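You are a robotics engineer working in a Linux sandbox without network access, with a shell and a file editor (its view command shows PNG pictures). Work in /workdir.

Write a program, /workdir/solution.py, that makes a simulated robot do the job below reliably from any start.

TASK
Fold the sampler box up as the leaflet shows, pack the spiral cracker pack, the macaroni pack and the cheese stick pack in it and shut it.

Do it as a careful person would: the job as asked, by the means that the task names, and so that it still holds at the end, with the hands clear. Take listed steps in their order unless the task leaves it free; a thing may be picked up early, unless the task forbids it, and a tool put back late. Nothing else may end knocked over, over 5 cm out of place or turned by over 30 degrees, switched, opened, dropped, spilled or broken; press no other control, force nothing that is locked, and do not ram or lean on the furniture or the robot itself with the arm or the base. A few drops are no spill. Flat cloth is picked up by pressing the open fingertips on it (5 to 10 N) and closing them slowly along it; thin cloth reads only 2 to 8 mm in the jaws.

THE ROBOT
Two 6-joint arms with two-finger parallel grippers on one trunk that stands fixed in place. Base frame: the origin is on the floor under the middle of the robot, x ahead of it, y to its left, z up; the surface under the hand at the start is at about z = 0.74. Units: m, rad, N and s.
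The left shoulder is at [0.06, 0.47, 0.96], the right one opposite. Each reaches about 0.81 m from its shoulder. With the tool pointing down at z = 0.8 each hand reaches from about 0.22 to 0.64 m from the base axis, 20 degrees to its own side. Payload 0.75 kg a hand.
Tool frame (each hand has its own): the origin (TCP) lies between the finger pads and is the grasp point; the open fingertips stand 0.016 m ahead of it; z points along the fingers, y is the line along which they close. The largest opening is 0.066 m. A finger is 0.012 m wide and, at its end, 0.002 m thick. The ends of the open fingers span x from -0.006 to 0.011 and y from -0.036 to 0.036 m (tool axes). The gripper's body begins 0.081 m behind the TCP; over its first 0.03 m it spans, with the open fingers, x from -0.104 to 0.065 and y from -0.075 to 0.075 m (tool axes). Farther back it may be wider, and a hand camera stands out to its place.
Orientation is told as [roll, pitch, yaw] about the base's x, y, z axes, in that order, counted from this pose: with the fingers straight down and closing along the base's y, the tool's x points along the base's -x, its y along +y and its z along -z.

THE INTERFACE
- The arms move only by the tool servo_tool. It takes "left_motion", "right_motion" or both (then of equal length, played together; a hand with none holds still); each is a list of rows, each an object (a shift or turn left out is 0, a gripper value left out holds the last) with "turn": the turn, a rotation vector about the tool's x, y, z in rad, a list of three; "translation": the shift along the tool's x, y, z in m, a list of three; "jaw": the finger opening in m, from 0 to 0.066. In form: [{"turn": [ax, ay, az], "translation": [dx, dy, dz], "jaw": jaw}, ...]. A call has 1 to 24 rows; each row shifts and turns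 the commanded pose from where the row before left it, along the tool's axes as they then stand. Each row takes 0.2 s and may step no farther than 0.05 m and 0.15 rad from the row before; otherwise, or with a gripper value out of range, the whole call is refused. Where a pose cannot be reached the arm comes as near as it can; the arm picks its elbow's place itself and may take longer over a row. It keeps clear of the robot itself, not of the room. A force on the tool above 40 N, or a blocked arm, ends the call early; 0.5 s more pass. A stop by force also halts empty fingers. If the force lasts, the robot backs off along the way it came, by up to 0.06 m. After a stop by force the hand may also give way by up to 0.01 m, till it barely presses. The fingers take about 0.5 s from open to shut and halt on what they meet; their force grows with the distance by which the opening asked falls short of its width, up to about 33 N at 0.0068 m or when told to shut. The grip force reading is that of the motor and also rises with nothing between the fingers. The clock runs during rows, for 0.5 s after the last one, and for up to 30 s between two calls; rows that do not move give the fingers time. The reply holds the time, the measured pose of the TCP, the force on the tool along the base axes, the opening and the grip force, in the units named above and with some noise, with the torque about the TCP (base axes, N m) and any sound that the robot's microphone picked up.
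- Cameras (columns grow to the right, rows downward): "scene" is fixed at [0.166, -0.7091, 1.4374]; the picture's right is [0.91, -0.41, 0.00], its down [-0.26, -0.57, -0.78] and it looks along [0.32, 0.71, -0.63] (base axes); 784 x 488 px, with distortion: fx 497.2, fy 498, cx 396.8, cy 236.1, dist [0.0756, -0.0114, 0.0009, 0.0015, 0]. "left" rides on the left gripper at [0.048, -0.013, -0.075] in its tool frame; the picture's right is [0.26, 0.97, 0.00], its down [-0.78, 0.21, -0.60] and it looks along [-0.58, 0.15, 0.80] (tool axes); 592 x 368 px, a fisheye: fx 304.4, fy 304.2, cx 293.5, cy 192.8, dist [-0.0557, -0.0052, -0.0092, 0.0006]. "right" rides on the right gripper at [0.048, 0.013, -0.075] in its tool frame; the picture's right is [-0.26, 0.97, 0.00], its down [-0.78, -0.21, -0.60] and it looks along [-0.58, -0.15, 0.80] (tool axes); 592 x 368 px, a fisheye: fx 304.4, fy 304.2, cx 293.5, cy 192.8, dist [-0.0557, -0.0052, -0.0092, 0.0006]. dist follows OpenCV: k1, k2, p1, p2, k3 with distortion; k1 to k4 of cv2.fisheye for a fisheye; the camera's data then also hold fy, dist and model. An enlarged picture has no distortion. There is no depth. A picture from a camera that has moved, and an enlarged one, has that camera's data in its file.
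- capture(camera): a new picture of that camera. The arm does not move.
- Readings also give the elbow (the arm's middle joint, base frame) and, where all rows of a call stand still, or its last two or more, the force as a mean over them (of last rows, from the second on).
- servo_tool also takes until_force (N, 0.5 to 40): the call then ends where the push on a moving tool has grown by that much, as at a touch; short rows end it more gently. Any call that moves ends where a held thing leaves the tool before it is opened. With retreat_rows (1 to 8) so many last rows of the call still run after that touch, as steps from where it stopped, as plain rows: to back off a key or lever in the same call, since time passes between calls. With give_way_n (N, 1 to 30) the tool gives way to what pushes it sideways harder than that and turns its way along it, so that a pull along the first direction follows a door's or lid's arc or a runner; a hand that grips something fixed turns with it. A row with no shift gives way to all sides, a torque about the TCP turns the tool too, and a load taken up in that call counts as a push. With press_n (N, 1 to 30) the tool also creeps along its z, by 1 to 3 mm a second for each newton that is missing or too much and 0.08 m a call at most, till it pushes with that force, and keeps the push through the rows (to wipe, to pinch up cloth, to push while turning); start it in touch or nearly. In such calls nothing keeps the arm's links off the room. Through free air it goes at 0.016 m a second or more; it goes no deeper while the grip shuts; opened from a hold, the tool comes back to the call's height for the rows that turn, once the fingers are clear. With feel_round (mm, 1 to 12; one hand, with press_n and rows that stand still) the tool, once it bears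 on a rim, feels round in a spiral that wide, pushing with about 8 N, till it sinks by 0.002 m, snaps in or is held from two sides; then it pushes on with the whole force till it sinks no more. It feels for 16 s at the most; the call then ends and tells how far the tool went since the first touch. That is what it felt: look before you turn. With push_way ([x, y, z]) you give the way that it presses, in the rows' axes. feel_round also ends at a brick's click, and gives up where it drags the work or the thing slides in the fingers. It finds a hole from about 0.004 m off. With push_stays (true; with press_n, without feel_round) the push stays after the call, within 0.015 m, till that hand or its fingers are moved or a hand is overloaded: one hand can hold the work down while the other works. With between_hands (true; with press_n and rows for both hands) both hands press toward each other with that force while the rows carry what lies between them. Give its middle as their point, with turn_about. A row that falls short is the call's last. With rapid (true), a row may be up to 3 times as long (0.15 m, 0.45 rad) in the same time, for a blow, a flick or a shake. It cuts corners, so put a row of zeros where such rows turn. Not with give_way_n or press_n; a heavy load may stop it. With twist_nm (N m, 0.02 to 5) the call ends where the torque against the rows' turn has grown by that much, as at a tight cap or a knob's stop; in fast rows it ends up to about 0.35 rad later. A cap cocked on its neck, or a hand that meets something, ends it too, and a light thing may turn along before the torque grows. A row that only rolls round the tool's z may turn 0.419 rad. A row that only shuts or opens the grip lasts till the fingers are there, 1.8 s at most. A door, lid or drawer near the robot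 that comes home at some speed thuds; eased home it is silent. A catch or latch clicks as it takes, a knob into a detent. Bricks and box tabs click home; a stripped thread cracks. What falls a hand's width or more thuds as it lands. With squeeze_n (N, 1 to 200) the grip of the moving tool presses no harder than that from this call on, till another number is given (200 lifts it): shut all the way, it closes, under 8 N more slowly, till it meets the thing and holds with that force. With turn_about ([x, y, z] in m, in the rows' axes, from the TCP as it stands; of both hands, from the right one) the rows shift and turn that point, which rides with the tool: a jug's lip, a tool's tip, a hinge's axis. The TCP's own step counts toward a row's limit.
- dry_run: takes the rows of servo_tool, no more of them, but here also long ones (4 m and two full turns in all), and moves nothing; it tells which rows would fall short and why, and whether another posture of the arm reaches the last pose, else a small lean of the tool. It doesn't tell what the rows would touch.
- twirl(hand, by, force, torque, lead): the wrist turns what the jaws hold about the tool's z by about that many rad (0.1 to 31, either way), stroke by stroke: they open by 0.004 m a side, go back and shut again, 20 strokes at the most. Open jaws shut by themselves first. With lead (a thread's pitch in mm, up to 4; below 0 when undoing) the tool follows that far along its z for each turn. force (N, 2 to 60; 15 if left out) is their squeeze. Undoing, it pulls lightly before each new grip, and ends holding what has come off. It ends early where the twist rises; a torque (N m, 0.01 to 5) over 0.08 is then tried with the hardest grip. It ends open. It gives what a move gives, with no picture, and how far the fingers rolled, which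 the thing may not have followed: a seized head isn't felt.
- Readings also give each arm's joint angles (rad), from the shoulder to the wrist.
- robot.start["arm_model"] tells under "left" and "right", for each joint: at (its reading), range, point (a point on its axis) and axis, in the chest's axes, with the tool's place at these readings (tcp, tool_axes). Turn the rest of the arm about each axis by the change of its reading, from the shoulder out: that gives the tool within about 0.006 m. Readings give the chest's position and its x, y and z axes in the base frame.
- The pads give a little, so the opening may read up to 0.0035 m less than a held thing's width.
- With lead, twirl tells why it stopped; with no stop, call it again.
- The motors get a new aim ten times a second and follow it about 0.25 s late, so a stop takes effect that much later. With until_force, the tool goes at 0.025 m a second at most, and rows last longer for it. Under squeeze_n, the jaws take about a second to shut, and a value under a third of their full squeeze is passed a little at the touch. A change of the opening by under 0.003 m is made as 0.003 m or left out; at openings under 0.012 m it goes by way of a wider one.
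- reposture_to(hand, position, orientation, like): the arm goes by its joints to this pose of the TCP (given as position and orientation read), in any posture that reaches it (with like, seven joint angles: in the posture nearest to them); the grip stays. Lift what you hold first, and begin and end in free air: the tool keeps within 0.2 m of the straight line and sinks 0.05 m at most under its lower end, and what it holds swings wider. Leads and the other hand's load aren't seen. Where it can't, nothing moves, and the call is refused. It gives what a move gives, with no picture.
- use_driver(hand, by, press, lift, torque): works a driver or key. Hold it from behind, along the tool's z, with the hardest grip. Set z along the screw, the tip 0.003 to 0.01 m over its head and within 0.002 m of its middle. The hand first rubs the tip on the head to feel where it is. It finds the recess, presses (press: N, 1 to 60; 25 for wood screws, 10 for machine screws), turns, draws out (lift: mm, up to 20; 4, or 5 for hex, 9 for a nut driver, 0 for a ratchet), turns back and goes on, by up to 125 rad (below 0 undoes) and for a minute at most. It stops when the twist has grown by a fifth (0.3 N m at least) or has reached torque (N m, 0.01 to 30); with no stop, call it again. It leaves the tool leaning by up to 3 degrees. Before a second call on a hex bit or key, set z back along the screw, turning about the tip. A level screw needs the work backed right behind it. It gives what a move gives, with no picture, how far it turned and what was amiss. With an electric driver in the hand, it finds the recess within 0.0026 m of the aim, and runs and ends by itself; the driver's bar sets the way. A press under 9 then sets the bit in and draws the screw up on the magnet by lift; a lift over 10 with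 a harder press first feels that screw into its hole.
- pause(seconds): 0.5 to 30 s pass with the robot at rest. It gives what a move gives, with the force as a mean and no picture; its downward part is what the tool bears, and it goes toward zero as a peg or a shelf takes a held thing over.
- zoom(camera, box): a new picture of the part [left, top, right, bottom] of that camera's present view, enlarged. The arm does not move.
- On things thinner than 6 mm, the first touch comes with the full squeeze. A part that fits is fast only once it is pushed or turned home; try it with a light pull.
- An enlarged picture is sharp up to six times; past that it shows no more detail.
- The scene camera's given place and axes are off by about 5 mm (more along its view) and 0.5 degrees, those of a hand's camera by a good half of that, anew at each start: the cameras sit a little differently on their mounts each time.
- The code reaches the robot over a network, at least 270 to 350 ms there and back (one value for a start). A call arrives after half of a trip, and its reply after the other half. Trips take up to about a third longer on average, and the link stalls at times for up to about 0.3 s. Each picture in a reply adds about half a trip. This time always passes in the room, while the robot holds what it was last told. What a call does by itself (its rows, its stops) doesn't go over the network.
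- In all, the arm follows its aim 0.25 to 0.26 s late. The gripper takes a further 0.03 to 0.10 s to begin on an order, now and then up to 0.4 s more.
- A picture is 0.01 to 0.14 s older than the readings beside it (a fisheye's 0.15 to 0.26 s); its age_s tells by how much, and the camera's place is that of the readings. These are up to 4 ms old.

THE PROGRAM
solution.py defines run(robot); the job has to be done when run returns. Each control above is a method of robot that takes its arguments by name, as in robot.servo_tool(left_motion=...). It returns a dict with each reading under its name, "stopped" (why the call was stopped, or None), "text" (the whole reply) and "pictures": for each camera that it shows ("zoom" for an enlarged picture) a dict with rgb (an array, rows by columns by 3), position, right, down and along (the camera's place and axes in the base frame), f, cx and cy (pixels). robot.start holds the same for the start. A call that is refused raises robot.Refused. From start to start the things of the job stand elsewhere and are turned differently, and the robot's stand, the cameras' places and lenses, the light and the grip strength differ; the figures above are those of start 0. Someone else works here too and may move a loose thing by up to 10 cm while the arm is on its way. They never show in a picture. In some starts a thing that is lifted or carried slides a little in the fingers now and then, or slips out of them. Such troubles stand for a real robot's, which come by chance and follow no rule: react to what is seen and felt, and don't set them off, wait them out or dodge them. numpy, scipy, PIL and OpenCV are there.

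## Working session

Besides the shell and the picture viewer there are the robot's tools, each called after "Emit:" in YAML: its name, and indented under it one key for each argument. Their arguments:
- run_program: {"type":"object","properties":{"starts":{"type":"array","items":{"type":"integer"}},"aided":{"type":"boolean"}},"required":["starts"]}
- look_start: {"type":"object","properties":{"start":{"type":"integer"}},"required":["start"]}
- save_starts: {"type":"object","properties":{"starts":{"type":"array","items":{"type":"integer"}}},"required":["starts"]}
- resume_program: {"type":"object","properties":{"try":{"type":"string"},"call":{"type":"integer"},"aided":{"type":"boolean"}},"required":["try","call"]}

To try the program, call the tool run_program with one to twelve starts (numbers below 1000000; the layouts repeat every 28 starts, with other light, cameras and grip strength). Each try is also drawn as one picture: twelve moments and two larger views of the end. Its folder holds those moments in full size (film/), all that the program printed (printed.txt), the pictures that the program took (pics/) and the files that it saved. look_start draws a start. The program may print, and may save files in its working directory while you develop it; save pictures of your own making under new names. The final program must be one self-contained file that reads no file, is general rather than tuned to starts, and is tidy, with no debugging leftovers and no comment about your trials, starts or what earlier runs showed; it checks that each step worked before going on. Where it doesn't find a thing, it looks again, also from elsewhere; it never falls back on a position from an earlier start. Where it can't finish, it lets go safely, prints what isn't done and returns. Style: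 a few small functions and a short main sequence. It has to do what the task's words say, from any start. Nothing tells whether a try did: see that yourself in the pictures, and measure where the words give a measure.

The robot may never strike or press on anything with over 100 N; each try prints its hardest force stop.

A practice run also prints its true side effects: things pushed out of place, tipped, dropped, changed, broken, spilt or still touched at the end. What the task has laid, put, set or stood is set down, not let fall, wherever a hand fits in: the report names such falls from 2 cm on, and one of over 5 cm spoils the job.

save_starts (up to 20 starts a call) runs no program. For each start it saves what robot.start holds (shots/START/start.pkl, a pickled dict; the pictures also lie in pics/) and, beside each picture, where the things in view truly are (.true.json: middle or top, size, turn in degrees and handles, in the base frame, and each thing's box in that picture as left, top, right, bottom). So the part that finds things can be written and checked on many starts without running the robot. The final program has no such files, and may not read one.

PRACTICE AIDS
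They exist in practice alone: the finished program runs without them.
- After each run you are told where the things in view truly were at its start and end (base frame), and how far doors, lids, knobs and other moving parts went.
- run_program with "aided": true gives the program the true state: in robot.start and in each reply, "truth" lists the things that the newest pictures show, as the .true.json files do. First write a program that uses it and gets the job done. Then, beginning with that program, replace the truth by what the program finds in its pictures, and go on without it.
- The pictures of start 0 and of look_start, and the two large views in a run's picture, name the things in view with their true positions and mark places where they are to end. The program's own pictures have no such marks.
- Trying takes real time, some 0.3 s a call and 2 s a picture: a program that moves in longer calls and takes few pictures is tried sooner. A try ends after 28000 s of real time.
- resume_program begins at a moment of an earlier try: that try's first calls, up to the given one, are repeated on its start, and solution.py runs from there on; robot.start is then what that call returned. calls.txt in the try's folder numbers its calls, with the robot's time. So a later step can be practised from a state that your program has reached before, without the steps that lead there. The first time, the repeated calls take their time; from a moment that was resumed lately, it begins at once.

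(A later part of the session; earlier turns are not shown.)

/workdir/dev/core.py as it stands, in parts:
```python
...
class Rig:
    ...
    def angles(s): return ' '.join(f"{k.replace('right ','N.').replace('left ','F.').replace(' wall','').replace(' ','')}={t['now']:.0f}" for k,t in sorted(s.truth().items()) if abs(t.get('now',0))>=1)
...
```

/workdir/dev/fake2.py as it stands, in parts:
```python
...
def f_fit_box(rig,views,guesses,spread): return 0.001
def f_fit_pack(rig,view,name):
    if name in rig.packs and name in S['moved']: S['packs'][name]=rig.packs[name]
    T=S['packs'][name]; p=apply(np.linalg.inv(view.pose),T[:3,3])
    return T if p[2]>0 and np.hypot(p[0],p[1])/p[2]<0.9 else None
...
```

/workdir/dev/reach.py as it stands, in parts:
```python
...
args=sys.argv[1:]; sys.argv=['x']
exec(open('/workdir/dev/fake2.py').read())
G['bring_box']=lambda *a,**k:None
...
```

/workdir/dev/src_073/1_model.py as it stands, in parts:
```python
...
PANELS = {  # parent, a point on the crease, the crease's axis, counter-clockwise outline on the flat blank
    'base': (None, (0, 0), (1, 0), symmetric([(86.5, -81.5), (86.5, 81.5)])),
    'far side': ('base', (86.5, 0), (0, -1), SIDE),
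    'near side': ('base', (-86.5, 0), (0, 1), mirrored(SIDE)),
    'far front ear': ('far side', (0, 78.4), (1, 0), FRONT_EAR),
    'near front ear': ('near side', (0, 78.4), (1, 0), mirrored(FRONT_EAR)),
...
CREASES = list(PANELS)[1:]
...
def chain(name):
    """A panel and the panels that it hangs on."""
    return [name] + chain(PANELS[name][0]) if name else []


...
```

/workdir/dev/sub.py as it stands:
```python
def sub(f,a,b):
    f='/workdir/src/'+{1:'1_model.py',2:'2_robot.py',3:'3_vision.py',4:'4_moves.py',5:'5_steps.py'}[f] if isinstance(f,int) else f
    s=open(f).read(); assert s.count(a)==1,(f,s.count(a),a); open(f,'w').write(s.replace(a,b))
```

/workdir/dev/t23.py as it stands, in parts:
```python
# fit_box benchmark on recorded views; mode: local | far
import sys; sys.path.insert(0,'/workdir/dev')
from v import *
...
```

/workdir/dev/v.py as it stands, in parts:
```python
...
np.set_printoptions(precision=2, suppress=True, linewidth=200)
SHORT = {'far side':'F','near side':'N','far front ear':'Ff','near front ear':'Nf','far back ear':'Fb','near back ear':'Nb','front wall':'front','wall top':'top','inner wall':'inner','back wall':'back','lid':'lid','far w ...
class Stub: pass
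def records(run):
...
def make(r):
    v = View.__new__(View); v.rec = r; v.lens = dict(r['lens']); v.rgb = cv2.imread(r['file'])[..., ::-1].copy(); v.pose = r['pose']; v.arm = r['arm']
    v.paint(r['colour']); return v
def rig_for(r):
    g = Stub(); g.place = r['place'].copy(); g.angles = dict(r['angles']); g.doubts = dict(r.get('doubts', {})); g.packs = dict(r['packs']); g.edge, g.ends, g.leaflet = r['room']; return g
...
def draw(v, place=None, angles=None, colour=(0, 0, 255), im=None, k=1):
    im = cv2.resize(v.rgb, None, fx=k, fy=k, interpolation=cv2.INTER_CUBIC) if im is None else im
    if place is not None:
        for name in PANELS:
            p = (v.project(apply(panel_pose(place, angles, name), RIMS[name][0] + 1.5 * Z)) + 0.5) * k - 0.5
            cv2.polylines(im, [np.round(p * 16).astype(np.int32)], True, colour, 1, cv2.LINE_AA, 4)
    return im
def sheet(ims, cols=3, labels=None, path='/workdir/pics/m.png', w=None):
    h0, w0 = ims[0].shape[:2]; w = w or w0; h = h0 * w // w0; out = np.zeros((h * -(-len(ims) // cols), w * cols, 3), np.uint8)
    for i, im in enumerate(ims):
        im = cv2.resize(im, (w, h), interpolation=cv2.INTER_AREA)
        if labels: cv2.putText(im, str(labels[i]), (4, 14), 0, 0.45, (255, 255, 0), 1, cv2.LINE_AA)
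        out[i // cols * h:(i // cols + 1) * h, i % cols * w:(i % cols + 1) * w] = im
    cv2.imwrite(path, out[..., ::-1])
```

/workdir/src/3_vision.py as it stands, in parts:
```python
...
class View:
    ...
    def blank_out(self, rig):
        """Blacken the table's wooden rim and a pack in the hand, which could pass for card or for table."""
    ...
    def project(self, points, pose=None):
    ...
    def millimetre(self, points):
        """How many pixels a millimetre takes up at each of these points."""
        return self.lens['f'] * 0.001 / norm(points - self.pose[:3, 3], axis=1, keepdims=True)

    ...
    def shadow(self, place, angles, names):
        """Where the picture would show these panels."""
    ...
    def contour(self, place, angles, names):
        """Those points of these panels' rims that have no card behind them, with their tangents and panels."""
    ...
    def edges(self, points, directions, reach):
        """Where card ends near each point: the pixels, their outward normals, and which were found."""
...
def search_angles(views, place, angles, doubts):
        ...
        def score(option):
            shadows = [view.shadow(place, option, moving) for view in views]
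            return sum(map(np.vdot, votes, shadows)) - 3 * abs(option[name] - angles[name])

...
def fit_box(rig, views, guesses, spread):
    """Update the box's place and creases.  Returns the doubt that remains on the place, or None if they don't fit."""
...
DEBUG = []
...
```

```bash
cd /workdir; python3 - <<'E'
import sys; sys.path.insert(0,'/workdir/dev')
from sub import sub
sub('/workdir/dev/fake2.py',"def f_fit_pack(rig,view,name):","def f_fit_pack(rig,view,name,near=None):")
sub('/workdir/dev/v.py',"v.pose = r['pose']; v.arm = r['arm']\n    v.paint","v.pose = r['pose']; v.arm = None\n    g = Stub(); g.colours = r['step'] != 'find the blank'; g.edge, g.ends, _ = r['room']; v.blank_out(g); v.arm = r['arm']\n    v.paint")
E
cat dev/t23.py | head -40; cat > dev/t25.py <<'E'
import sys; sys.path.insert(0,'/workdir/dev')
from v import *
for a in sys.argv[1:]:
    run,n=a.split(':'); R=records(run); r=min(R,key=lambda r:abs(r['n']-int(n))); v=make(r); g=rig_for(r)
    loose=[k for k in CREASES if g.doubts[k]>4]
    d=fit_box(g,[v],[g.place],0.01 if 'look' in r['who'] else 0.0025)
    print(a,d and round(d*1000,1),[(x[0],round(float(x[1]),2)) for x in DEBUG],np.round((g.place-r['t_place'])*(1000,1000,57),1),{SHORT[k]:(round(g.angles[k]),round(r['t_angles'][k])) for k in loose})
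E
python3 dev/t25.py 074_start30:179 074_start31:{242,265,310,350} 074_start37:{115,121,124,133,136,146,394} 074_start38:163 074_start40:377 074_start33:581 074_start34:518
```

```text
# fit_box benchmark on recorded views; mode: local | far
import sys; sys.path.insert(0,'/workdir/dev')
from v import *
import time
def clean(R):
    last={}; keep=[]
    for r in R:
        last.update(r['t_now']); r['t_all']={**r['angles'],**last,**r['t_now']}
        if r['t_place'] is None or not r['arm'] or not ('inspect' in r['who'] or 'locate' in r['who']): continue
        if norm(r['t_place'][:2]-r['place'][:2])>0.15: break
        ang=dict(r['angles'])
        if sum(d>=39 for d in r['doubts'].values())>6: break
        keep.append(r)
    return keep
def err(r,v,place):
    f=v.pose[:3,3]+v.pose[:3,2]*(v.pose[2,3]-TABLE)/max(.5,-v.pose[2,2]); tp=r['t_place']
    return np.r_[(apply(lying(place)@inv(lying(tp)),f)-f)[:2]*1000,np.degrees(place[2]-tp[2])]
if __name__=='__main__':
  mode=sys.argv[1]; rng=np.random.default_rng(0); out=[]
  for run in sys.argv[2:]:
    for r in clean(records(run)):
        v=make(r); g=rig_for(r); ins='inspect' in r['who']; t0=time.time()
        if mode=='far':
            if not ins: continue
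            g.place=g.place+np.r_[polar(rng.uniform(0,360))*rng.uniform(.01,.1),rng.normal()*.12]
        elif mode=='off':
            g.place=g.place+np.r_[polar(rng.uniform(0,360))*rng.uniform(.008,.03),rng.normal()*.06]
        guesses=[g.place]
        if ins and mode!='off':
            p=rough_place([v],g.place,g.angles,0.13,np.arange(-30,31,5)); p=rough_place([v],p,g.angles,0.04,np.arange(-6,7,2)); guesses.append(p)
        d=fit_box(g,[v],guesses,0.01 if ins else 0.0025)
        best=max(DEBUG,key=lambda f:f[0]*(0.15-f[1]))
        e=err(r,v,best[2]); off={SHORT[n]:(round(best[3][n]),round(r['t_now'][n])) for n in r['t_now'] if abs(best[3][n]-r['t_now'][n])>6 and best[4][3+CREASES.index(n)]<4}
        big=np.abs(e*(1,1,2)).max()
        out.append((d is not None,big,best[1],best[0],time.time()-t0))
        if (d is None and (mode!='off' or big<3.5)) or d is not None and (big>3.5 or off or best[1]>0.08) and mode!='off' or mode=='off' and d is not None and big>5: print(run[4:],r['i'],r['who'][:28],'FAIL' if d is None else f'{d*1000:.1f}',f'm{best[0]} w{best[1]:.2f}',np.round(e,1),off)
  o=np.array(out); print('n',len(o),'accepted',o[:,0].sum(),'good',(o[:,1]<3.5).sum(),'wrong pct of good',np.percentile(o[o[:,1]<3.5,2],[50,90,99,100]),'time',o[:,4].mean())
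074_start30:179 0.5 [(np.int64(99), 0.0)] [ 0.1 -1.6 -0.1] {'N': (95, 94), 'Nf': (-41, -42), 'Nb': (-42, -42)}
074_start31:242 0.4 [(np.int64(70), 0.0)] [ 0.1 -0.5 -0.1] {'Nb': (74, 94)}
074_start31:265 0.3 [(np.int64(60), 0.0)] [ 0.9  1.1 -0.1] {'Nb': (-9, 94)}
074_start31:310 0.4 [(np.int64(55), 0.0)] [ 1.2  0.3 -0.3] {'Nb': (73, 94)}
074_start31:350 0.3 [(np.int64(63), 0.0)] [ 1.2  0.8 -0.1] {'Nb': (75, 94)}
074_start37:115 None [(0, 0.0)] [ 0.7 -0.8 -0. ] {}
074_start37:121 1.2 [(np.int64(32), 0.0)] [1.2 0.1 0.5] {}
074_start37:124 0.5 [(np.int64(68), 0.0)] [ 0.3 -0.2 -0.1] {}
074_start37:133 None [(np.int64(19), 0.37)] [-5.9  1.5  1.2] {'N': (10, 8)}
074_start37:136 1.0 [(np.int64(69), 0.0)] [-2.7 -0.8  0.2] {'N': (10, 9)}
074_start37:146 None [(np.int64(19), 0.29)] [-5.4 -0.2  0.9] {'N': (20, 14)}
074_start37:394 0.8 [(np.int64(34), 0.0)] [ 1.6  0.6 -0. ] {}
074_start38:163 None [(np.int64(15), 0.37)] [1.6 2.2 0.6] {'N': (10, 9)}
074_start40:377 0.7 [(np.int64(40), 0.0)] [ 2.1 -0.1 -0.2] {}
074_start33:581 0.8 [(np.int64(154), 0.0)] [-1.1  1.2 -0.2] {'back': (85, 88), 'lid': (93, 93), 'flap': (87, 86)}
074_start34:518 0.3 [(np.int64(219), 0.0)] [-1.5  4.4 -0.1] {'back': (81, 88), 'lid': (97, 94), 'flap': (87, 86)}
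```

```bash
cd /workdir; cat > dev/t26.py <<'E'
import sys; sys.path.insert(0,'/workdir/dev')
from v import *
ims=[]
for a in sys.argv[1:]:
    run,n,name=a.split(':'); name={v:k for k,v in SHORT.items()}[name]; R=records(run); r=min(R,key=lambda r:abs(r['n']-int(n))); v=make(r); g=rig_for(r)
    moving=[p for p in PANELS if name in chain(p)]; still=set(PANELS)-set(moving); pl=r['t_place']
    votes=(v.card-v.backdrop)*(1-v.shadow(pl,g.angles,still))
    print(a,[(t,int(np.vdot(votes,v.shadow(pl,{**g.angles,name:t},moving)))) for t in range(-45,115,12)])
    im=draw(v,pl,r['t_angles']); im[votes>0]=(255,0,0); ims.append(im)
sheet(ims,2)
E
python3 dev/t26.py 074_start31:242:Nb 074_start31:265:Nb 074_start37:133:N 074_start38:163:N
```

```text
074_start31:242:Nb [(-45, 125), (-33, 164), (-21, 223), (-9, 229), (3, 210), (15, 144), (27, 143), (39, 143), (51, 141), (63, 137), (75, 130), (87, 63), (99, 64), (111, 64)]
074_start31:265:Nb [(-45, 80), (-33, 192), (-21, 327), (-9, 364), (3, 260), (15, 102), (27, 102), (39, 102), (51, 100), (63, 96), (75, 95), (87, 38), (99, 70), (111, 71)]
074_start37:133:N [(-45, 14650), (-33, 19730), (-21, 24749), (-9, 29613), (3, 31372), (15, 31923), (27, 33736), (39, 34290), (51, 34227), (63, 32641), (75, 31226), (87, 19508), (99, 4476), (111, 1074)]
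074_start38:163:N [(-45, 5545), (-33, 10233), (-21, 14883), (-9, 19416), (3, 23720), (15, 27492), (27, 29421), (39, 30160), (51, 30344), (63, 28761), (75, 21982), (87, 11061), (99, 2667), (111, 1058)]
```

View /workdir/pics/m.png

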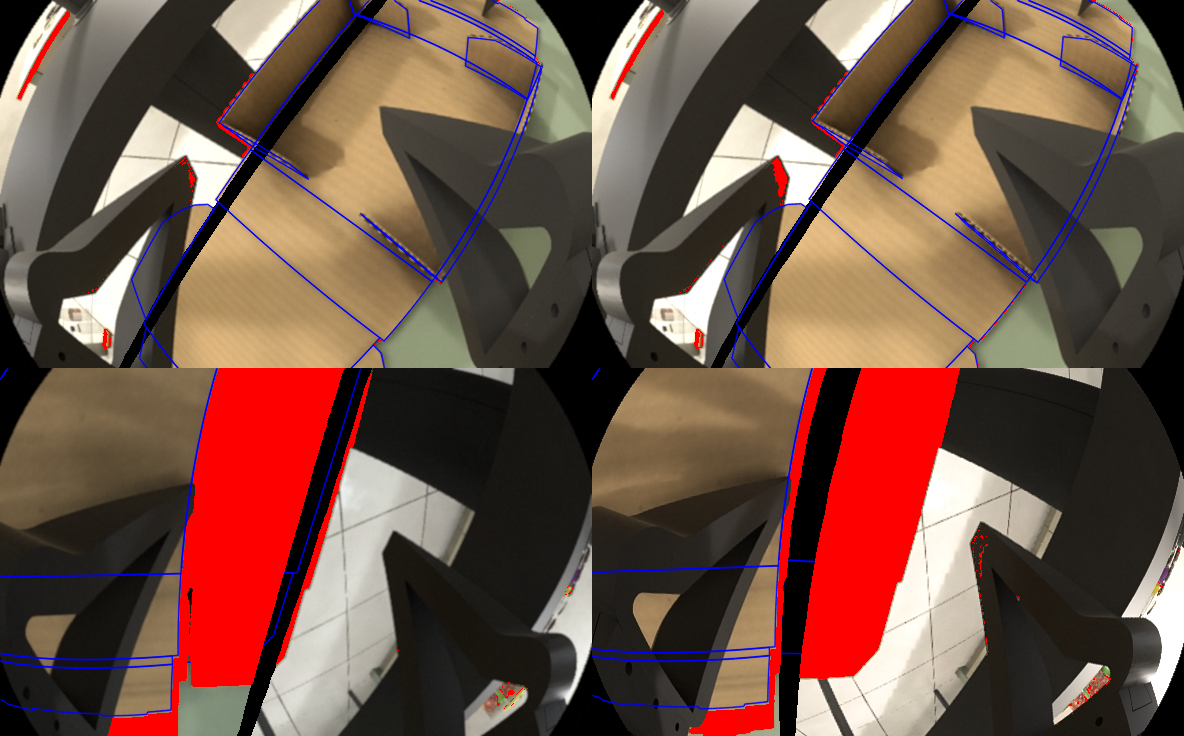

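```bash
cd /workdir; python3 - <<'E'
import sys; sys.path.insert(0,'/workdir/dev')
from sub import sub
sub(3,"- 3 * abs(option[name] - angles[name])","- 10 * abs(option[name] - angles[name])")
from v import *
ims=[]
for run,n in (('074_start34',518),('074_start40',518)):
    R=records(run); r=min(R,key=lambda r:abs(r['n']-n)); v=make(r)
    A={**r['t_angles'],'back wall':87.6,'lid':93.5}; k=2
    im=cv2.resize(v.rgb,None,fx=k,fy=k,interpolation=cv2.INTER_CUBIC)
    P,D,O=v.contour(r['t_place'],A,PANELS); px,out,f=v.edges(P,D,10); q=v.project(P)
    for a,b,c in zip(q,px,f):
        cv2.circle(im,tuple(np.int32((a+.5)*k)),1,(0,0,255),-1)
        if c: cv2.circle(im,tuple(np.int32((b+.5)*k)),1,(255,0,0),-1)
    d=((px-q)*out).sum(1)/v.millimetre(P)[:,0]
    print(run,{o:(int((f&(O==o)).sum()),round(float(np.median(d[f&(O==o)])),1)) for o in set(O[f])})
    ims.append(im[:560,260:960])
sheet(ims,2)
E
```

```text
074_start34 {np.str_('far side'): (26, -0.5), np.str_('far wing'): (1, 3.1), np.str_('wall top'): (30, 0.8), np.str_('base'): (15, 1.9), np.str_('back wall'): (20, 1.0), np.str_('near side'): (24, 0.7), np.str_('lid'): (41, 0.7), np.str_('near front ear'): (3, 4.8), np.str_('front wall'): (40, 0.7)}
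074_start40 {np.str_('far side'): (27, 0.5), np.str_('far wing'): (3, 3.9), np.str_('wall top'): (30, 1.2), np.str_('base'): (13, 0.0), np.str_('back wall'): (19, 0.8), np.str_('near side'): (22, -1.1), np.str_('lid'): (43, 1.9), np.str_('near front ear'): (6, 3.8), np.str_('front wall'): (40, 1.1)}
```

View /workdir/pics/m.png

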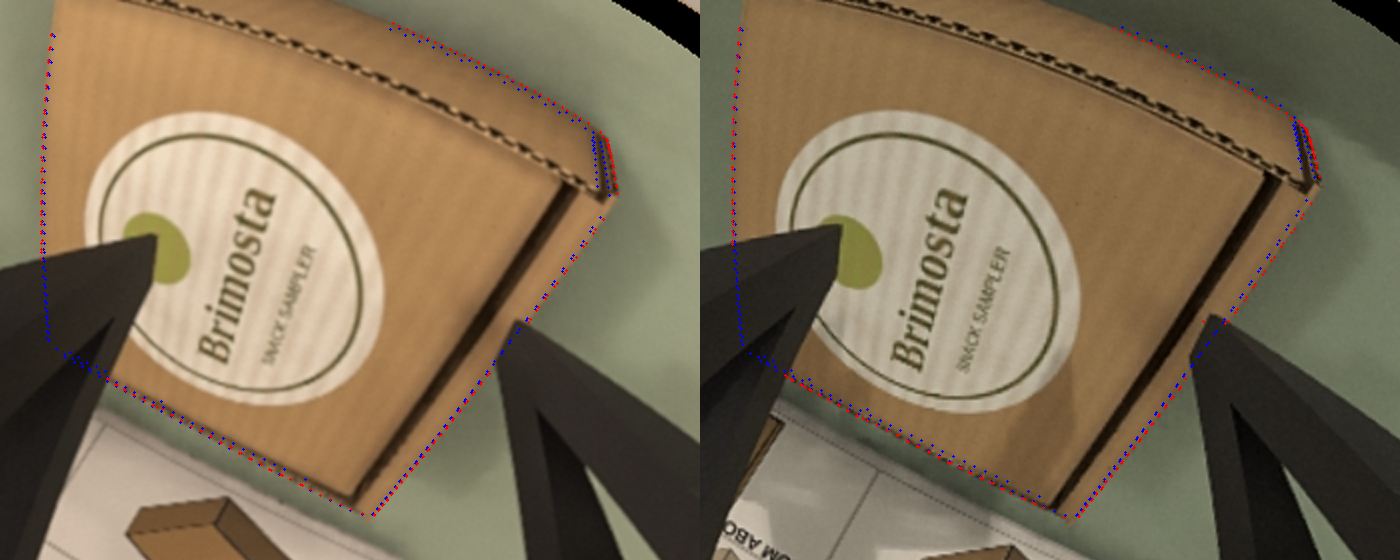

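```bash
cd /workdir && cat src/1_model.py src/2_robot.py
```

```text
"""Fold the sampler box up as its leaflet shows, pack the three snack packs in it and shut it.

Poses are 4x4 matrices in metres; a hand's pose is that of its fingertips.  Points on the box and jaw openings
are in millimetres and crease angles in degrees.  In the box's frame u runs across it, away from the robot,
v toward its front wall and z up.

Card springs back to about 0.6 of the angle it was held at, so every wall is bent well past upright.  The lid has
no catch: its flap is left springy and holds it shut from inside the front wall.
"""
from contextlib import suppress

import cv2
import numpy as np
from numpy import radians
from numpy.linalg import inv, norm
from scipy.spatial.distance import cdist
from scipy.spatial.transform import Rotation

TABLE = 0.74
TIP = 0.016
U, V, Z = np.eye(3)
DOWN = np.diag([-1.0, 1.0, -1.0])


class Trouble(Exception):
    """A step did not come out as it should."""


def require(condition, trouble):
    if not condition:
        raise Trouble(trouble)


# ---------------------------------------------------------------------------------------------- geometry

def vec(*values):
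    return np.array(values, float)


def unit(v):
    return v / norm(v)


def polar(degrees):
    return vec(np.cos(radians(degrees)), np.sin(radians(degrees)))


def rotation(turn):
    return cv2.Rodrigues(np.asarray(turn, float))[0]


def spin(degrees):
    return rotation(Z * radians(degrees))


def lean(u=0, v=0):
    """The fingers' direction when the wrist leans by these angles toward +u and +v."""
    return unit(vec(-np.tan(radians(u)), -np.tan(radians(v)), -1))


def axes(z, y):
    y = unit(y - z * (y @ z))
    return np.column_stack([np.cross(y, z), y, z])


def rigid(position, R=np.eye(3)):
    T = np.eye(4)
    T[:3, :3], T[:3, 3] = R, position
    return T


def about(point, turn):
    R = rotation(turn)
    return rigid(point - R @ point, R)


def apply(T, points):
    return np.asarray(points) @ T[:3, :3].T + T[:3, 3]


def gap(T, S):
    """The shift and turn that lead from pose S to pose T."""
    return np.r_[T[:3, 3] - S[:3, 3], Rotation.from_matrix(T[:3, :3] @ S[:3, :3].T).as_rotvec()]


def nudge(T, step):
    return rigid(T[:3, 3] + step[:3], rotation(step[3:]) @ T[:3, :3])


def moved(T, z, along=vec(0, 0, 0)):
    """Pose T raised by z and shifted by along, in millimetres."""
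    return rigid(T[:3, 3] + (along + z * Z) / 1000, T[:3, :3])


def lying(place, height=0.0):
    """The pose of a thing that lies on the table at place = (x, y, yaw in radians)."""
    return rigid(vec(place[0], place[1], TABLE + height), rotation(Z * place[2]))


def grid(*ranges):
    return np.stack(np.meshgrid(*ranges, indexing='ij'), -1).astype(float)


# ---------------------------------------------------------------------------------------------- the things

def mirrored(outline):
    return [(-u, v) for u, v in outline[::-1]]


def symmetric(half):
    return half + mirrored(half)


SIDE = [(86.5, -78.4), (138, -78.4), (138, 78.4), (86.5, 78.4)]
FRONT_EAR = [(89.5, 78.4), (136.1, 78.4), (136.1, 117.3), (126, 138), (89.5, 138)]
BACK_EAR = [(89.5, -137), (126, -137), (136.1, -117), (136.1, -78.4), (89.5, -78.4)]
WING = [(82.6, -279.3), (125.3, -262.8), (125.3, -186.3), (119, -173.3), (112, -161.2), (103, -149.8),
        (91, -140.6), (82.6, -139.5)]
INNER = [(83.3, 139.5), (80.4, 188.4), (64, 188.4), (63, 191.4), (31, 191.4), (30, 188.4)]
PANELS = {  # parent, a point on the crease, the crease's axis, counter-clockwise outline on the flat blank
    'base': (None, (0, 0), (1, 0), symmetric([(86.5, -81.5), (86.5, 81.5)])),
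    'far side': ('base', (86.5, 0), (0, -1), SIDE),
    'near side': ('base', (-86.5, 0), (0, 1), mirrored(SIDE)),
    'far front ear': ('far side', (0, 78.4), (1, 0), FRONT_EAR),
    'near front ear': ('near side', (0, 78.4), (1, 0), mirrored(FRONT_EAR)),
    'far back ear': ('far side', (0, -78.4), (-1, 0), BACK_EAR),
    'near back ear': ('near side', (0, -78.4), (-1, 0), mirrored(BACK_EAR)),
    'front wall': ('base', (0, 81.5), (1, 0), symmetric([(86.5, 81.5), (86.5, 132.5)])),
    'wall top': ('front wall', (0, 132.5), (1, 0), symmetric([(83.3, 132.5), (83.3, 139.5)])),
    'inner wall': ('wall top', (0, 139.5), (1, 0), symmetric(INNER)),
    'back wall': ('base', (0, -81.5), (-1, 0), symmetric([(86.5, -132.5), (86.5, -81.5)])),
    'lid': ('back wall', (0, -132.5), (-1, 0), symmetric([(82.6, -286), (82.6, -132.5)])),
    'far wing': ('lid', (82, 0), (0, -1), WING),
    'near wing': ('lid', (-82, 0), (0, 1), mirrored(WING)),
    'flap': ('lid', (0, -285.6), (-1, 0), symmetric([(65.5, -328.5), (77.4, -286)])),
}
CREASES = list(PANELS)[1:]
OUTWARD = {'far': 1, 'near': -1}
WORK_Y = 0.034  # where both hands reach every crease
PACK_V = -9
LABELS = {  # each label's chroma less the table's, how far it may be off, and how bright it may be
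    'spiral cracker pack': ((0.5, -0.12), 0.16, 0.6),
    'macaroni pack': ((1.15, -0.05), 0.42, 0.8),
    'cheese stick pack': ((0.3, -1.25), 0.5, 2.5),
}
PACK_POINTS = grid(np.linspace(-19, 19, 3), np.linspace(-52, 52, 7), [0, 28]).reshape(-1, 3) / 1000


def chain(name):
    """A panel and the panels that it hangs on."""
    return [name] + chain(PANELS[name][0]) if name else []


def folded(name, angles):
    """The transform that takes a panel's points from the flat blank to the folded box."""
    parent, point, axis, _ = PANELS[name]
    if parent is None:
        return np.eye(4)
    return folded(parent, angles) @ about(vec(*point, 1.5), vec(*axis, 0) * radians(angles.get(name, 0)))


def panel_point(name, angles, *point):
    return apply(folded(name, angles), vec(*point))


def rim(outline, spacing=5):
    """Points all round an outline with their outward normals, and which of them lie clear of its corners."""
    points, normals, clear = [], [], []
    for a, b in zip(np.array(outline), np.roll(outline, -1, 0)):
        length, (tu, tv) = norm(b - a), unit(b - a)
        for d in np.linspace(0, length, int(length / spacing) + 1, endpoint=False):
            points.append((a[0] + tu * d, a[1] + tv * d, 0))
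            normals.append((tv, -tu, 0))
            clear.append(3 < d < length - 3)
    return np.array(points), np.array(normals), np.array(clear)


RIMS = {name: rim(panel[3]) for name, panel in PANELS.items()}


def panel_pose(place, angles, name):
    """The transform from a panel's points on the flat blank (mm) to the room (m)."""
    return lying(place) @ np.diag([0.001, 0.001, 0.001, 1]) @ folded(name, angles)


def box_points(place, angles):
    """Points spread over all panels."""
    spread = []
    for name, (points, _, _) in RIMS.items():
        middle = points.mean(0)
        rings = [middle + (points[::every] - middle) * size for size, every in ((1, 2), (0.7, 4), (0.35, 8))]
        spread.append(apply(panel_pose(place, angles, name), np.vstack(rings) + 3 * Z))
    return np.vstack(spread)


# ---------------------------------------------------------------------------------------------- the robot

STIFFNESS = vec(90, 165, 185, 60, 135, 28)
STICTION = vec(4.2, 10.8, 8.7, 4, 3, 5) / 1000
JOINTS = [0, 1, 3, 4, 5, 6]
HAND_BODY = [((-22, -75, -125), (22, 75, -91)), ((20, -30, -112), (66, 30, -80)),
             ((-108, -25, -160), (0, 25, -107)), ((-32, -30, -230), (32, 30, -125))]
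BLOCK_POINTS = grid([0, 0.5, 1], np.linspace(0, 1, 5), [0, 1]).reshape(-1, 3)


class Arm:
    """One arm: its kinematics, corrected by calibration, and its moves."""

    def __init__(self, rig, name, start):
        model, chest = start['arm_model'][name], np.array(start['chest position'])
        self.rig, self.name, self.side = rig, name, 1 if name == 'left' else -1
        self.zero = np.array(model['at'])[JOINTS]
        self.limits = (np.array(model['range'])[JOINTS] + (0.05, -0.05)).T
        self.limits[0, 2] = 0.3  # the elbow stays bent
        self.points = np.array(model['point'])[JOINTS] + chest
        self.axes = np.array([unit(np.array(model['axis'][j])) for j in JOINTS])
        self.tool = rigid(model['tcp'] + chest, Rotation.from_matrix(np.transpose(model['tool_axes'])).as_matrix())
        self.errors = np.zeros(18)  # joint offsets, the pose of the arm's foot, the pose of its camera
        self.holds = self.load = None  # where it pins the box; points of the pack that it carries
        self.read(start)
        self.restart(self.q, np.zeros(3))

    @property
    def other(self):
        return self.rig.right if self.side > 0 else self.rig.left

    def read(self, reply):
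        value = lambda key: reply[f'{self.name}_{key}']
        self.q = np.array(value('joint angles'))[JOINTS]
        self.reading = rigid(value('position'), Rotation.from_euler('xyz', value('orientation')).as_matrix() @ DOWN)
        self.force = np.array(reply.get(f'{self.name}_mean force', value('ft_force')))
        self.width, self.grip = 1000 * value('gripper_width'), value('grasp_force')

    def restart(self, aim, push, strain=0):
        """Take the present readings, with that strain in the joints, as the state that the robot now commands."""
        self.sent, self.aim, self.push = self.q + strain, aim, push
        self.command = self.forward(self.sent)[0] @ inv(self.forward(self.q)[0]) @ self.reading
        self.bias, self.heading = np.zeros((2, 6))

    def strain(self, q, force):
        """How far beyond q the soft joints have to be aimed for the fingertips to push with that force."""
        T, joint_axes, joint_points = self.forward(q, self.errors)
        return np.cross(joint_axes, apply(T, TIP * Z) - joint_points) @ force / STIFFNESS

    def forward(self, q, errors=None):
        """The TCP's pose and the joints' axes and points: as read, or with errors as they truly are."""
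        R, t, joint_axes, joint_points = np.eye(3), np.zeros(3), [], []
        if errors is not None:
            q, R = q + errors[:6], rotation(errors[9:12])
            t = self.points[1] - R @ self.points[1] + errors[6:9]
        for axis, point, angle in zip(self.axes, self.points, q - self.zero):
            joint_axes.append(R @ axis)
            joint_points.append(R @ point + t)
            turn = rotation(axis * angle)
            t, R = t + R @ (point - turn @ point), R @ turn
        return rigid(t, R) @ self.tool, np.array(joint_axes), np.array(joint_points)

    def tip(self, q=None):
        return self.forward(self.q if q is None else q, self.errors)[0] @ rigid(TIP * Z)

    def inverse(self, T, q, weight=0.2):
        """Joint angles near q for the fingertip pose T, and the shift and turn by which they miss it."""
        weights = np.repeat([1, weight], 3)
        for _ in range(40):
            S, joint_axes, joint_points = self.forward(q, self.errors)
            tip = apply(S, TIP * Z)
            miss = np.r_[T[:3, 3] - tip, cv2.Rodrigues(T[:3, :3] @ S[:3, :3].T)[0].ravel()]
            J = (np.c_[np.cross(joint_axes, tip - joint_points), joint_axes] * weights).T
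            solve = lambda J: np.linalg.solve(J.T @ J + 2e-5 * np.eye(6), J.T @ (miss * weights))
            step = solve(J)
            step = solve(J * ~((q <= self.limits[0]) & (step < 0) | (q >= self.limits[1]) & (step > 0)))
            if np.abs(step).max() < 2e-4:
                break
            q = np.clip(q + step * min(1, 0.4 / np.abs(step).max()), *self.limits)
        return q, miss

    def posture(self, T):
        """Joint angles for T with the wrist unflipped, or None."""
        if norm(apply(T, -0.2 * Z) - self.points[1]) < 0.66:
            for roll in (0, -2, 2):
                q, miss = self.inverse(T, vec(0.7, 0.6, 1.4, 0, 0.9, roll))
                if norm(miss) < 0.003 and q[4] > 0:
                    return q
        return None

    def at_ease(self, T, room=0.012, jaw=66, things=None):
        """Joint angles for T if it lies well within reach and has that much room, or None."""
        q = self.posture(T)
        if q is None or q[2] < 0.45 or q[4] < 0.3 or abs(q[3]) > 1.5 or abs(q[5]) > 2.8:
            return None
        return q if self.clearance(q, jaw, things) > room else None

    def blocks(self, jaw):
        """Low and high corners of blocks that enclose the hand, in the fingertips' frame."""
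        blocks = HAND_BODY + ([] if self.load is None else [(1000 * self.load.min(0), 1000 * self.load.max(0))])
        for depth in (10, 30, 50, 70, 90):
            x, y = min(5 + 0.27 * depth, 25), jaw / 2 + min(2 + 0.4 * depth, 26)
            blocks.append(((-x, -y, -depth), (x, y, min(0, 20 - depth))))
        return np.array(blocks) / 1000

    def body(self, q, jaw):
        """Points on the hand, points along the forearm, and a function for the hand's distance from points."""
        T, _, joints = self.forward(q, self.errors)
        T = T @ rigid(TIP * Z)
        low, high = self.blocks(jaw).transpose(1, 0, 2)

        def distance(points):
            local = apply(inv(T), points)[:, None]
            return norm(np.maximum(0, np.maximum(low - local, local - high)), axis=2).min()

        hand = apply(T, (low[:, None] + BLOCK_POINTS * (high - low)[:, None]).reshape(-1, 3))
        return hand, np.linspace(joints[2], joints[4], 8), distance

    def clearance(self, q, jaw=66, things=None):
        """The arm's distance from the room, the robot's stand, the other arm and, if given, the table and things."""
        hand, forearm, distance = self.body(q, jaw)
        other_hand, other_forearm, other_distance = self.other.body(self.other.q, self.other.width)
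        gaps = [self.rig.room(hand).min(), self.rig.room(forearm).min() - 0.04,
                np.maximum(hand[:, 0] - 0.185, hand[:, 2] - 0.84).min(),
                distance(other_hand) - 0.008, other_distance(hand) - 0.008,
                distance(other_forearm) - 0.043, other_distance(forearm) - 0.043,
                norm(forearm[:, None] - other_forearm, axis=2).min() - 0.078]
        if things is not None:
            gaps += [distance(things), hand[:, 2].min() - TABLE - 0.02]
        return min(gaps)

    def between(self, start, end):
        """Joint rows from start to end, each short enough for one row of servo_tool."""
        count = 1
        while True:
            rows = np.linspace(start, end, count + 1)
            poses = [self.forward(q)[0] for q in rows]
            steps = np.array([gap(a, b) for a, b in zip(poses, poses[1:])])
            excess = max(norm(steps[:, :3], axis=1).max() / 0.032, norm(steps[:, 3:], axis=1).max() / 0.115,
                         np.abs(end - start).max() / count / 0.2)
            if excess <= 1:
                return list(rows[1:])
            count = max(count + 1, int(count * excess))

    def plan(self, way, step=28):
        """Joint rows along straight lines through way points: a pose, (pose, jaw) or (pose, jaw, force).

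        The force is a vector, or a number for straight down.
        """
        q, S, push, rows = self.aim, self.tip(self.aim), self.push, []
        for point in way:
            T, jaw, force = (point, None, 0) if isinstance(point, np.ndarray) else (*point, 0)[:3]
            force, leg = -force * Z if np.isscalar(force) else force, gap(T, S)
            count = int(np.ceil(max(1, norm(leg[:3]) * 1000 / step, norm(leg[3:]) / 0.11, norm(force - push) / 10)))
            for share in np.arange(1, count + 1) / count:
                q, miss = self.inverse(nudge(S, leg * share), q, 0.04)
                require(norm(miss[3:]) < 0.15, f'a pose is out of the {self.name} arm\'s reach')
                rows.append((q + self.bias + self.strain(q, push + (force - push) * share), jaw))
            S, push = T, force
        self.aim, self.push = q, push
        return rows

    def row(self, q, jaw):
        """The servo_tool row to q, overshot by each joint's friction."""
        self.heading = np.clip(self.heading + (q - self.sent) / 0.002, -1, 1)
        T = self.forward(q + STICTION * self.heading)[0]
        step = gap(inv(self.command) @ T, np.eye(4))
        step /= max(1, norm(step[:3]) / 0.049, norm(step[3:]) / 0.148)
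        self.command, self.sent = self.command @ nudge(np.eye(4), step), q
        row = {'translation': step[:3].tolist(), 'turn': step[3:].tolist()}
        return row if jaw is None else {**row, 'jaw': float(jaw) / 1000}

    def go(self, way, step=28, **options):
        self.rig.play({self: self.plan(way, step)}, **options)

    def travel(self, T, jaw=None):
        """Move through free air to T, by that one of a few routes which keeps best clear of everything."""
        end, things, up, routes = self.posture(T), self.rig.things(), vec(0, -0.35, 0.2, 0, 0.15, 0), []
        require(end is not None, f'a pose is out of the {self.name} arm\'s reach')
        for via in ([], [(self.aim + end) / 2 + 0.6 * up], *([self.aim + k * up, end + k * up] for k in (0.6, 1.3, 2))):
            corners = [self.aim, *via, end]
            rows = sum((self.between(a, b) for a, b in zip(corners, corners[1:])), [])
            risk = sum(max(0, 0.02 - self.clearance(q, max(self.width, jaw or 0), things)) ** 2 for q in rows[:-1])
            routes.append((risk + 2e-6 * len(rows), rows))
            if risk < 1e-5:
                break
        rows = min(routes, key=lambda route: route[0])[1]
        self.aim, self.push = end, np.zeros(3)
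        self.rig.play({self: [(q + self.bias, jaw) for q in rows + rows[-1:]]})
        self.bias = self.bias + 0.3 * np.clip(self.aim - self.q, -0.04, 0.04)

    def settle(self, within=1.2):
        """Correct the command till the readings agree with the aim."""
        for _ in range(3):
            miss = gap(self.tip(self.aim), self.tip())
            if norm(miss[:3]) * 1000 < within and norm(miss[3:]) < 0.015:
                break
            change = 0.8 * np.clip(self.aim - self.q, -0.04, 0.04)
            self.bias = self.bias + change
            self.rig.play({self: [(self.sent + change, None)]})


class Rig:
    """The robot and what it knows of the table, the box and the packs."""

    def __init__(self, robot):
        self.robot, self.clicks = robot, 0
        self.left, self.right = self.arms = [Arm(self, name, robot.start) for name in ('left', 'right')]
        self.colours = {}  # the table's colour in each camera
        self.edge = self.ends = self.leaflet = None  # the table's near edge and ends; the leaflet's foot and ends
        self.place, self.angles, self.doubts = None, dict.fromkeys(CREASES, 0.0), dict.fromkeys(CREASES, 0.0)
        self.packs, self.packed = {}, set()

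    @property
    def box(self):
        return lying(self.place)

    def pose(self, point, z, y, jaw=0):
        """The hand pose in the box's frame that has the finger on the +y side at point."""
        R = axes(z, y)
        return self.box @ rigid((vec(*point) - R[:, 1] * jaw / 2) / 1000, R)

    def expect(self, angles, doubt=40):
        """Note the angles at which creases should now come to rest, and by how much they may be off.

        With a doubt of 1 they are measured anew only if the box cannot be made out, with 0 never.
        """
        self.angles.update(angles)
        self.doubts.update(dict.fromkeys(angles, doubt))

    def things(self):
        return np.vstack([box_points(self.place, self.angles)] + [apply(T, PACK_POINTS) for T in self.packs.values()])

    def room(self, points):
        """How far points lie from the leaflet and from the wall behind the table."""
        x, y, z = points.T
        foot, right, left = self.leaflet
        sheet = np.maximum(foot - 0.005 + 0.25 * np.minimum(z - TABLE, 0.35) - x, np.maximum(y - left, right - y))
        return np.minimum(sheet, self.edge + 0.435 - x)

    def take(self, reply):
        self.clicks += reply['text'].count('click')
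        for arm in self.arms:
            arm.read(reply)
        return reply

    def pause(self, seconds):
        self.take(self.robot.pause(seconds=seconds))

    def play(self, plans, **options):
        """Send each arm's joint rows, together."""
        rows = {}
        for arm, plan in plans.items():
            starts = [arm.sent] + [q for q, _ in plan]
            rows[arm] = [(p, jaw) for start, (q, jaw) in zip(starts, plan) for p in arm.between(start, q)]
        count = max(map(len, rows.values()))
        rows = {arm: plan + plan[-1:] * (count - len(plan)) for arm, plan in rows.items()}
        for first in range(0, count, 24):
            motion = {f'{arm.name}_motion': [arm.row(*r) for r in plan[first:first + 24]] for arm, plan in rows.items()}
            reply = self.take(self.robot.servo_tool(**motion, **options))
            stopped = reply['stopped']
            if stopped and 'left the tool' in stopped:
                done = first + int(stopped.split('row ')[1].split()[0]) - 1
                for arm in self.arms:
                    rows[arm] = [(q - arm.bias, jaw) for q, jaw in rows.get(arm, [])[done:] or [(arm.sent, None)]]
                    arm.restart(arm.aim, arm.push)
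                return self.play(rows, **options)
            if stopped or 'short' in reply['text']:
                for arm in self.arms if stopped else rows:
                    push = np.zeros(3) if stopped else -arm.force
                    arm.restart(arm.q, push, arm.strain(arm.q, push))
                raise Trouble(stopped or 'an arm fell short of its pose')
```

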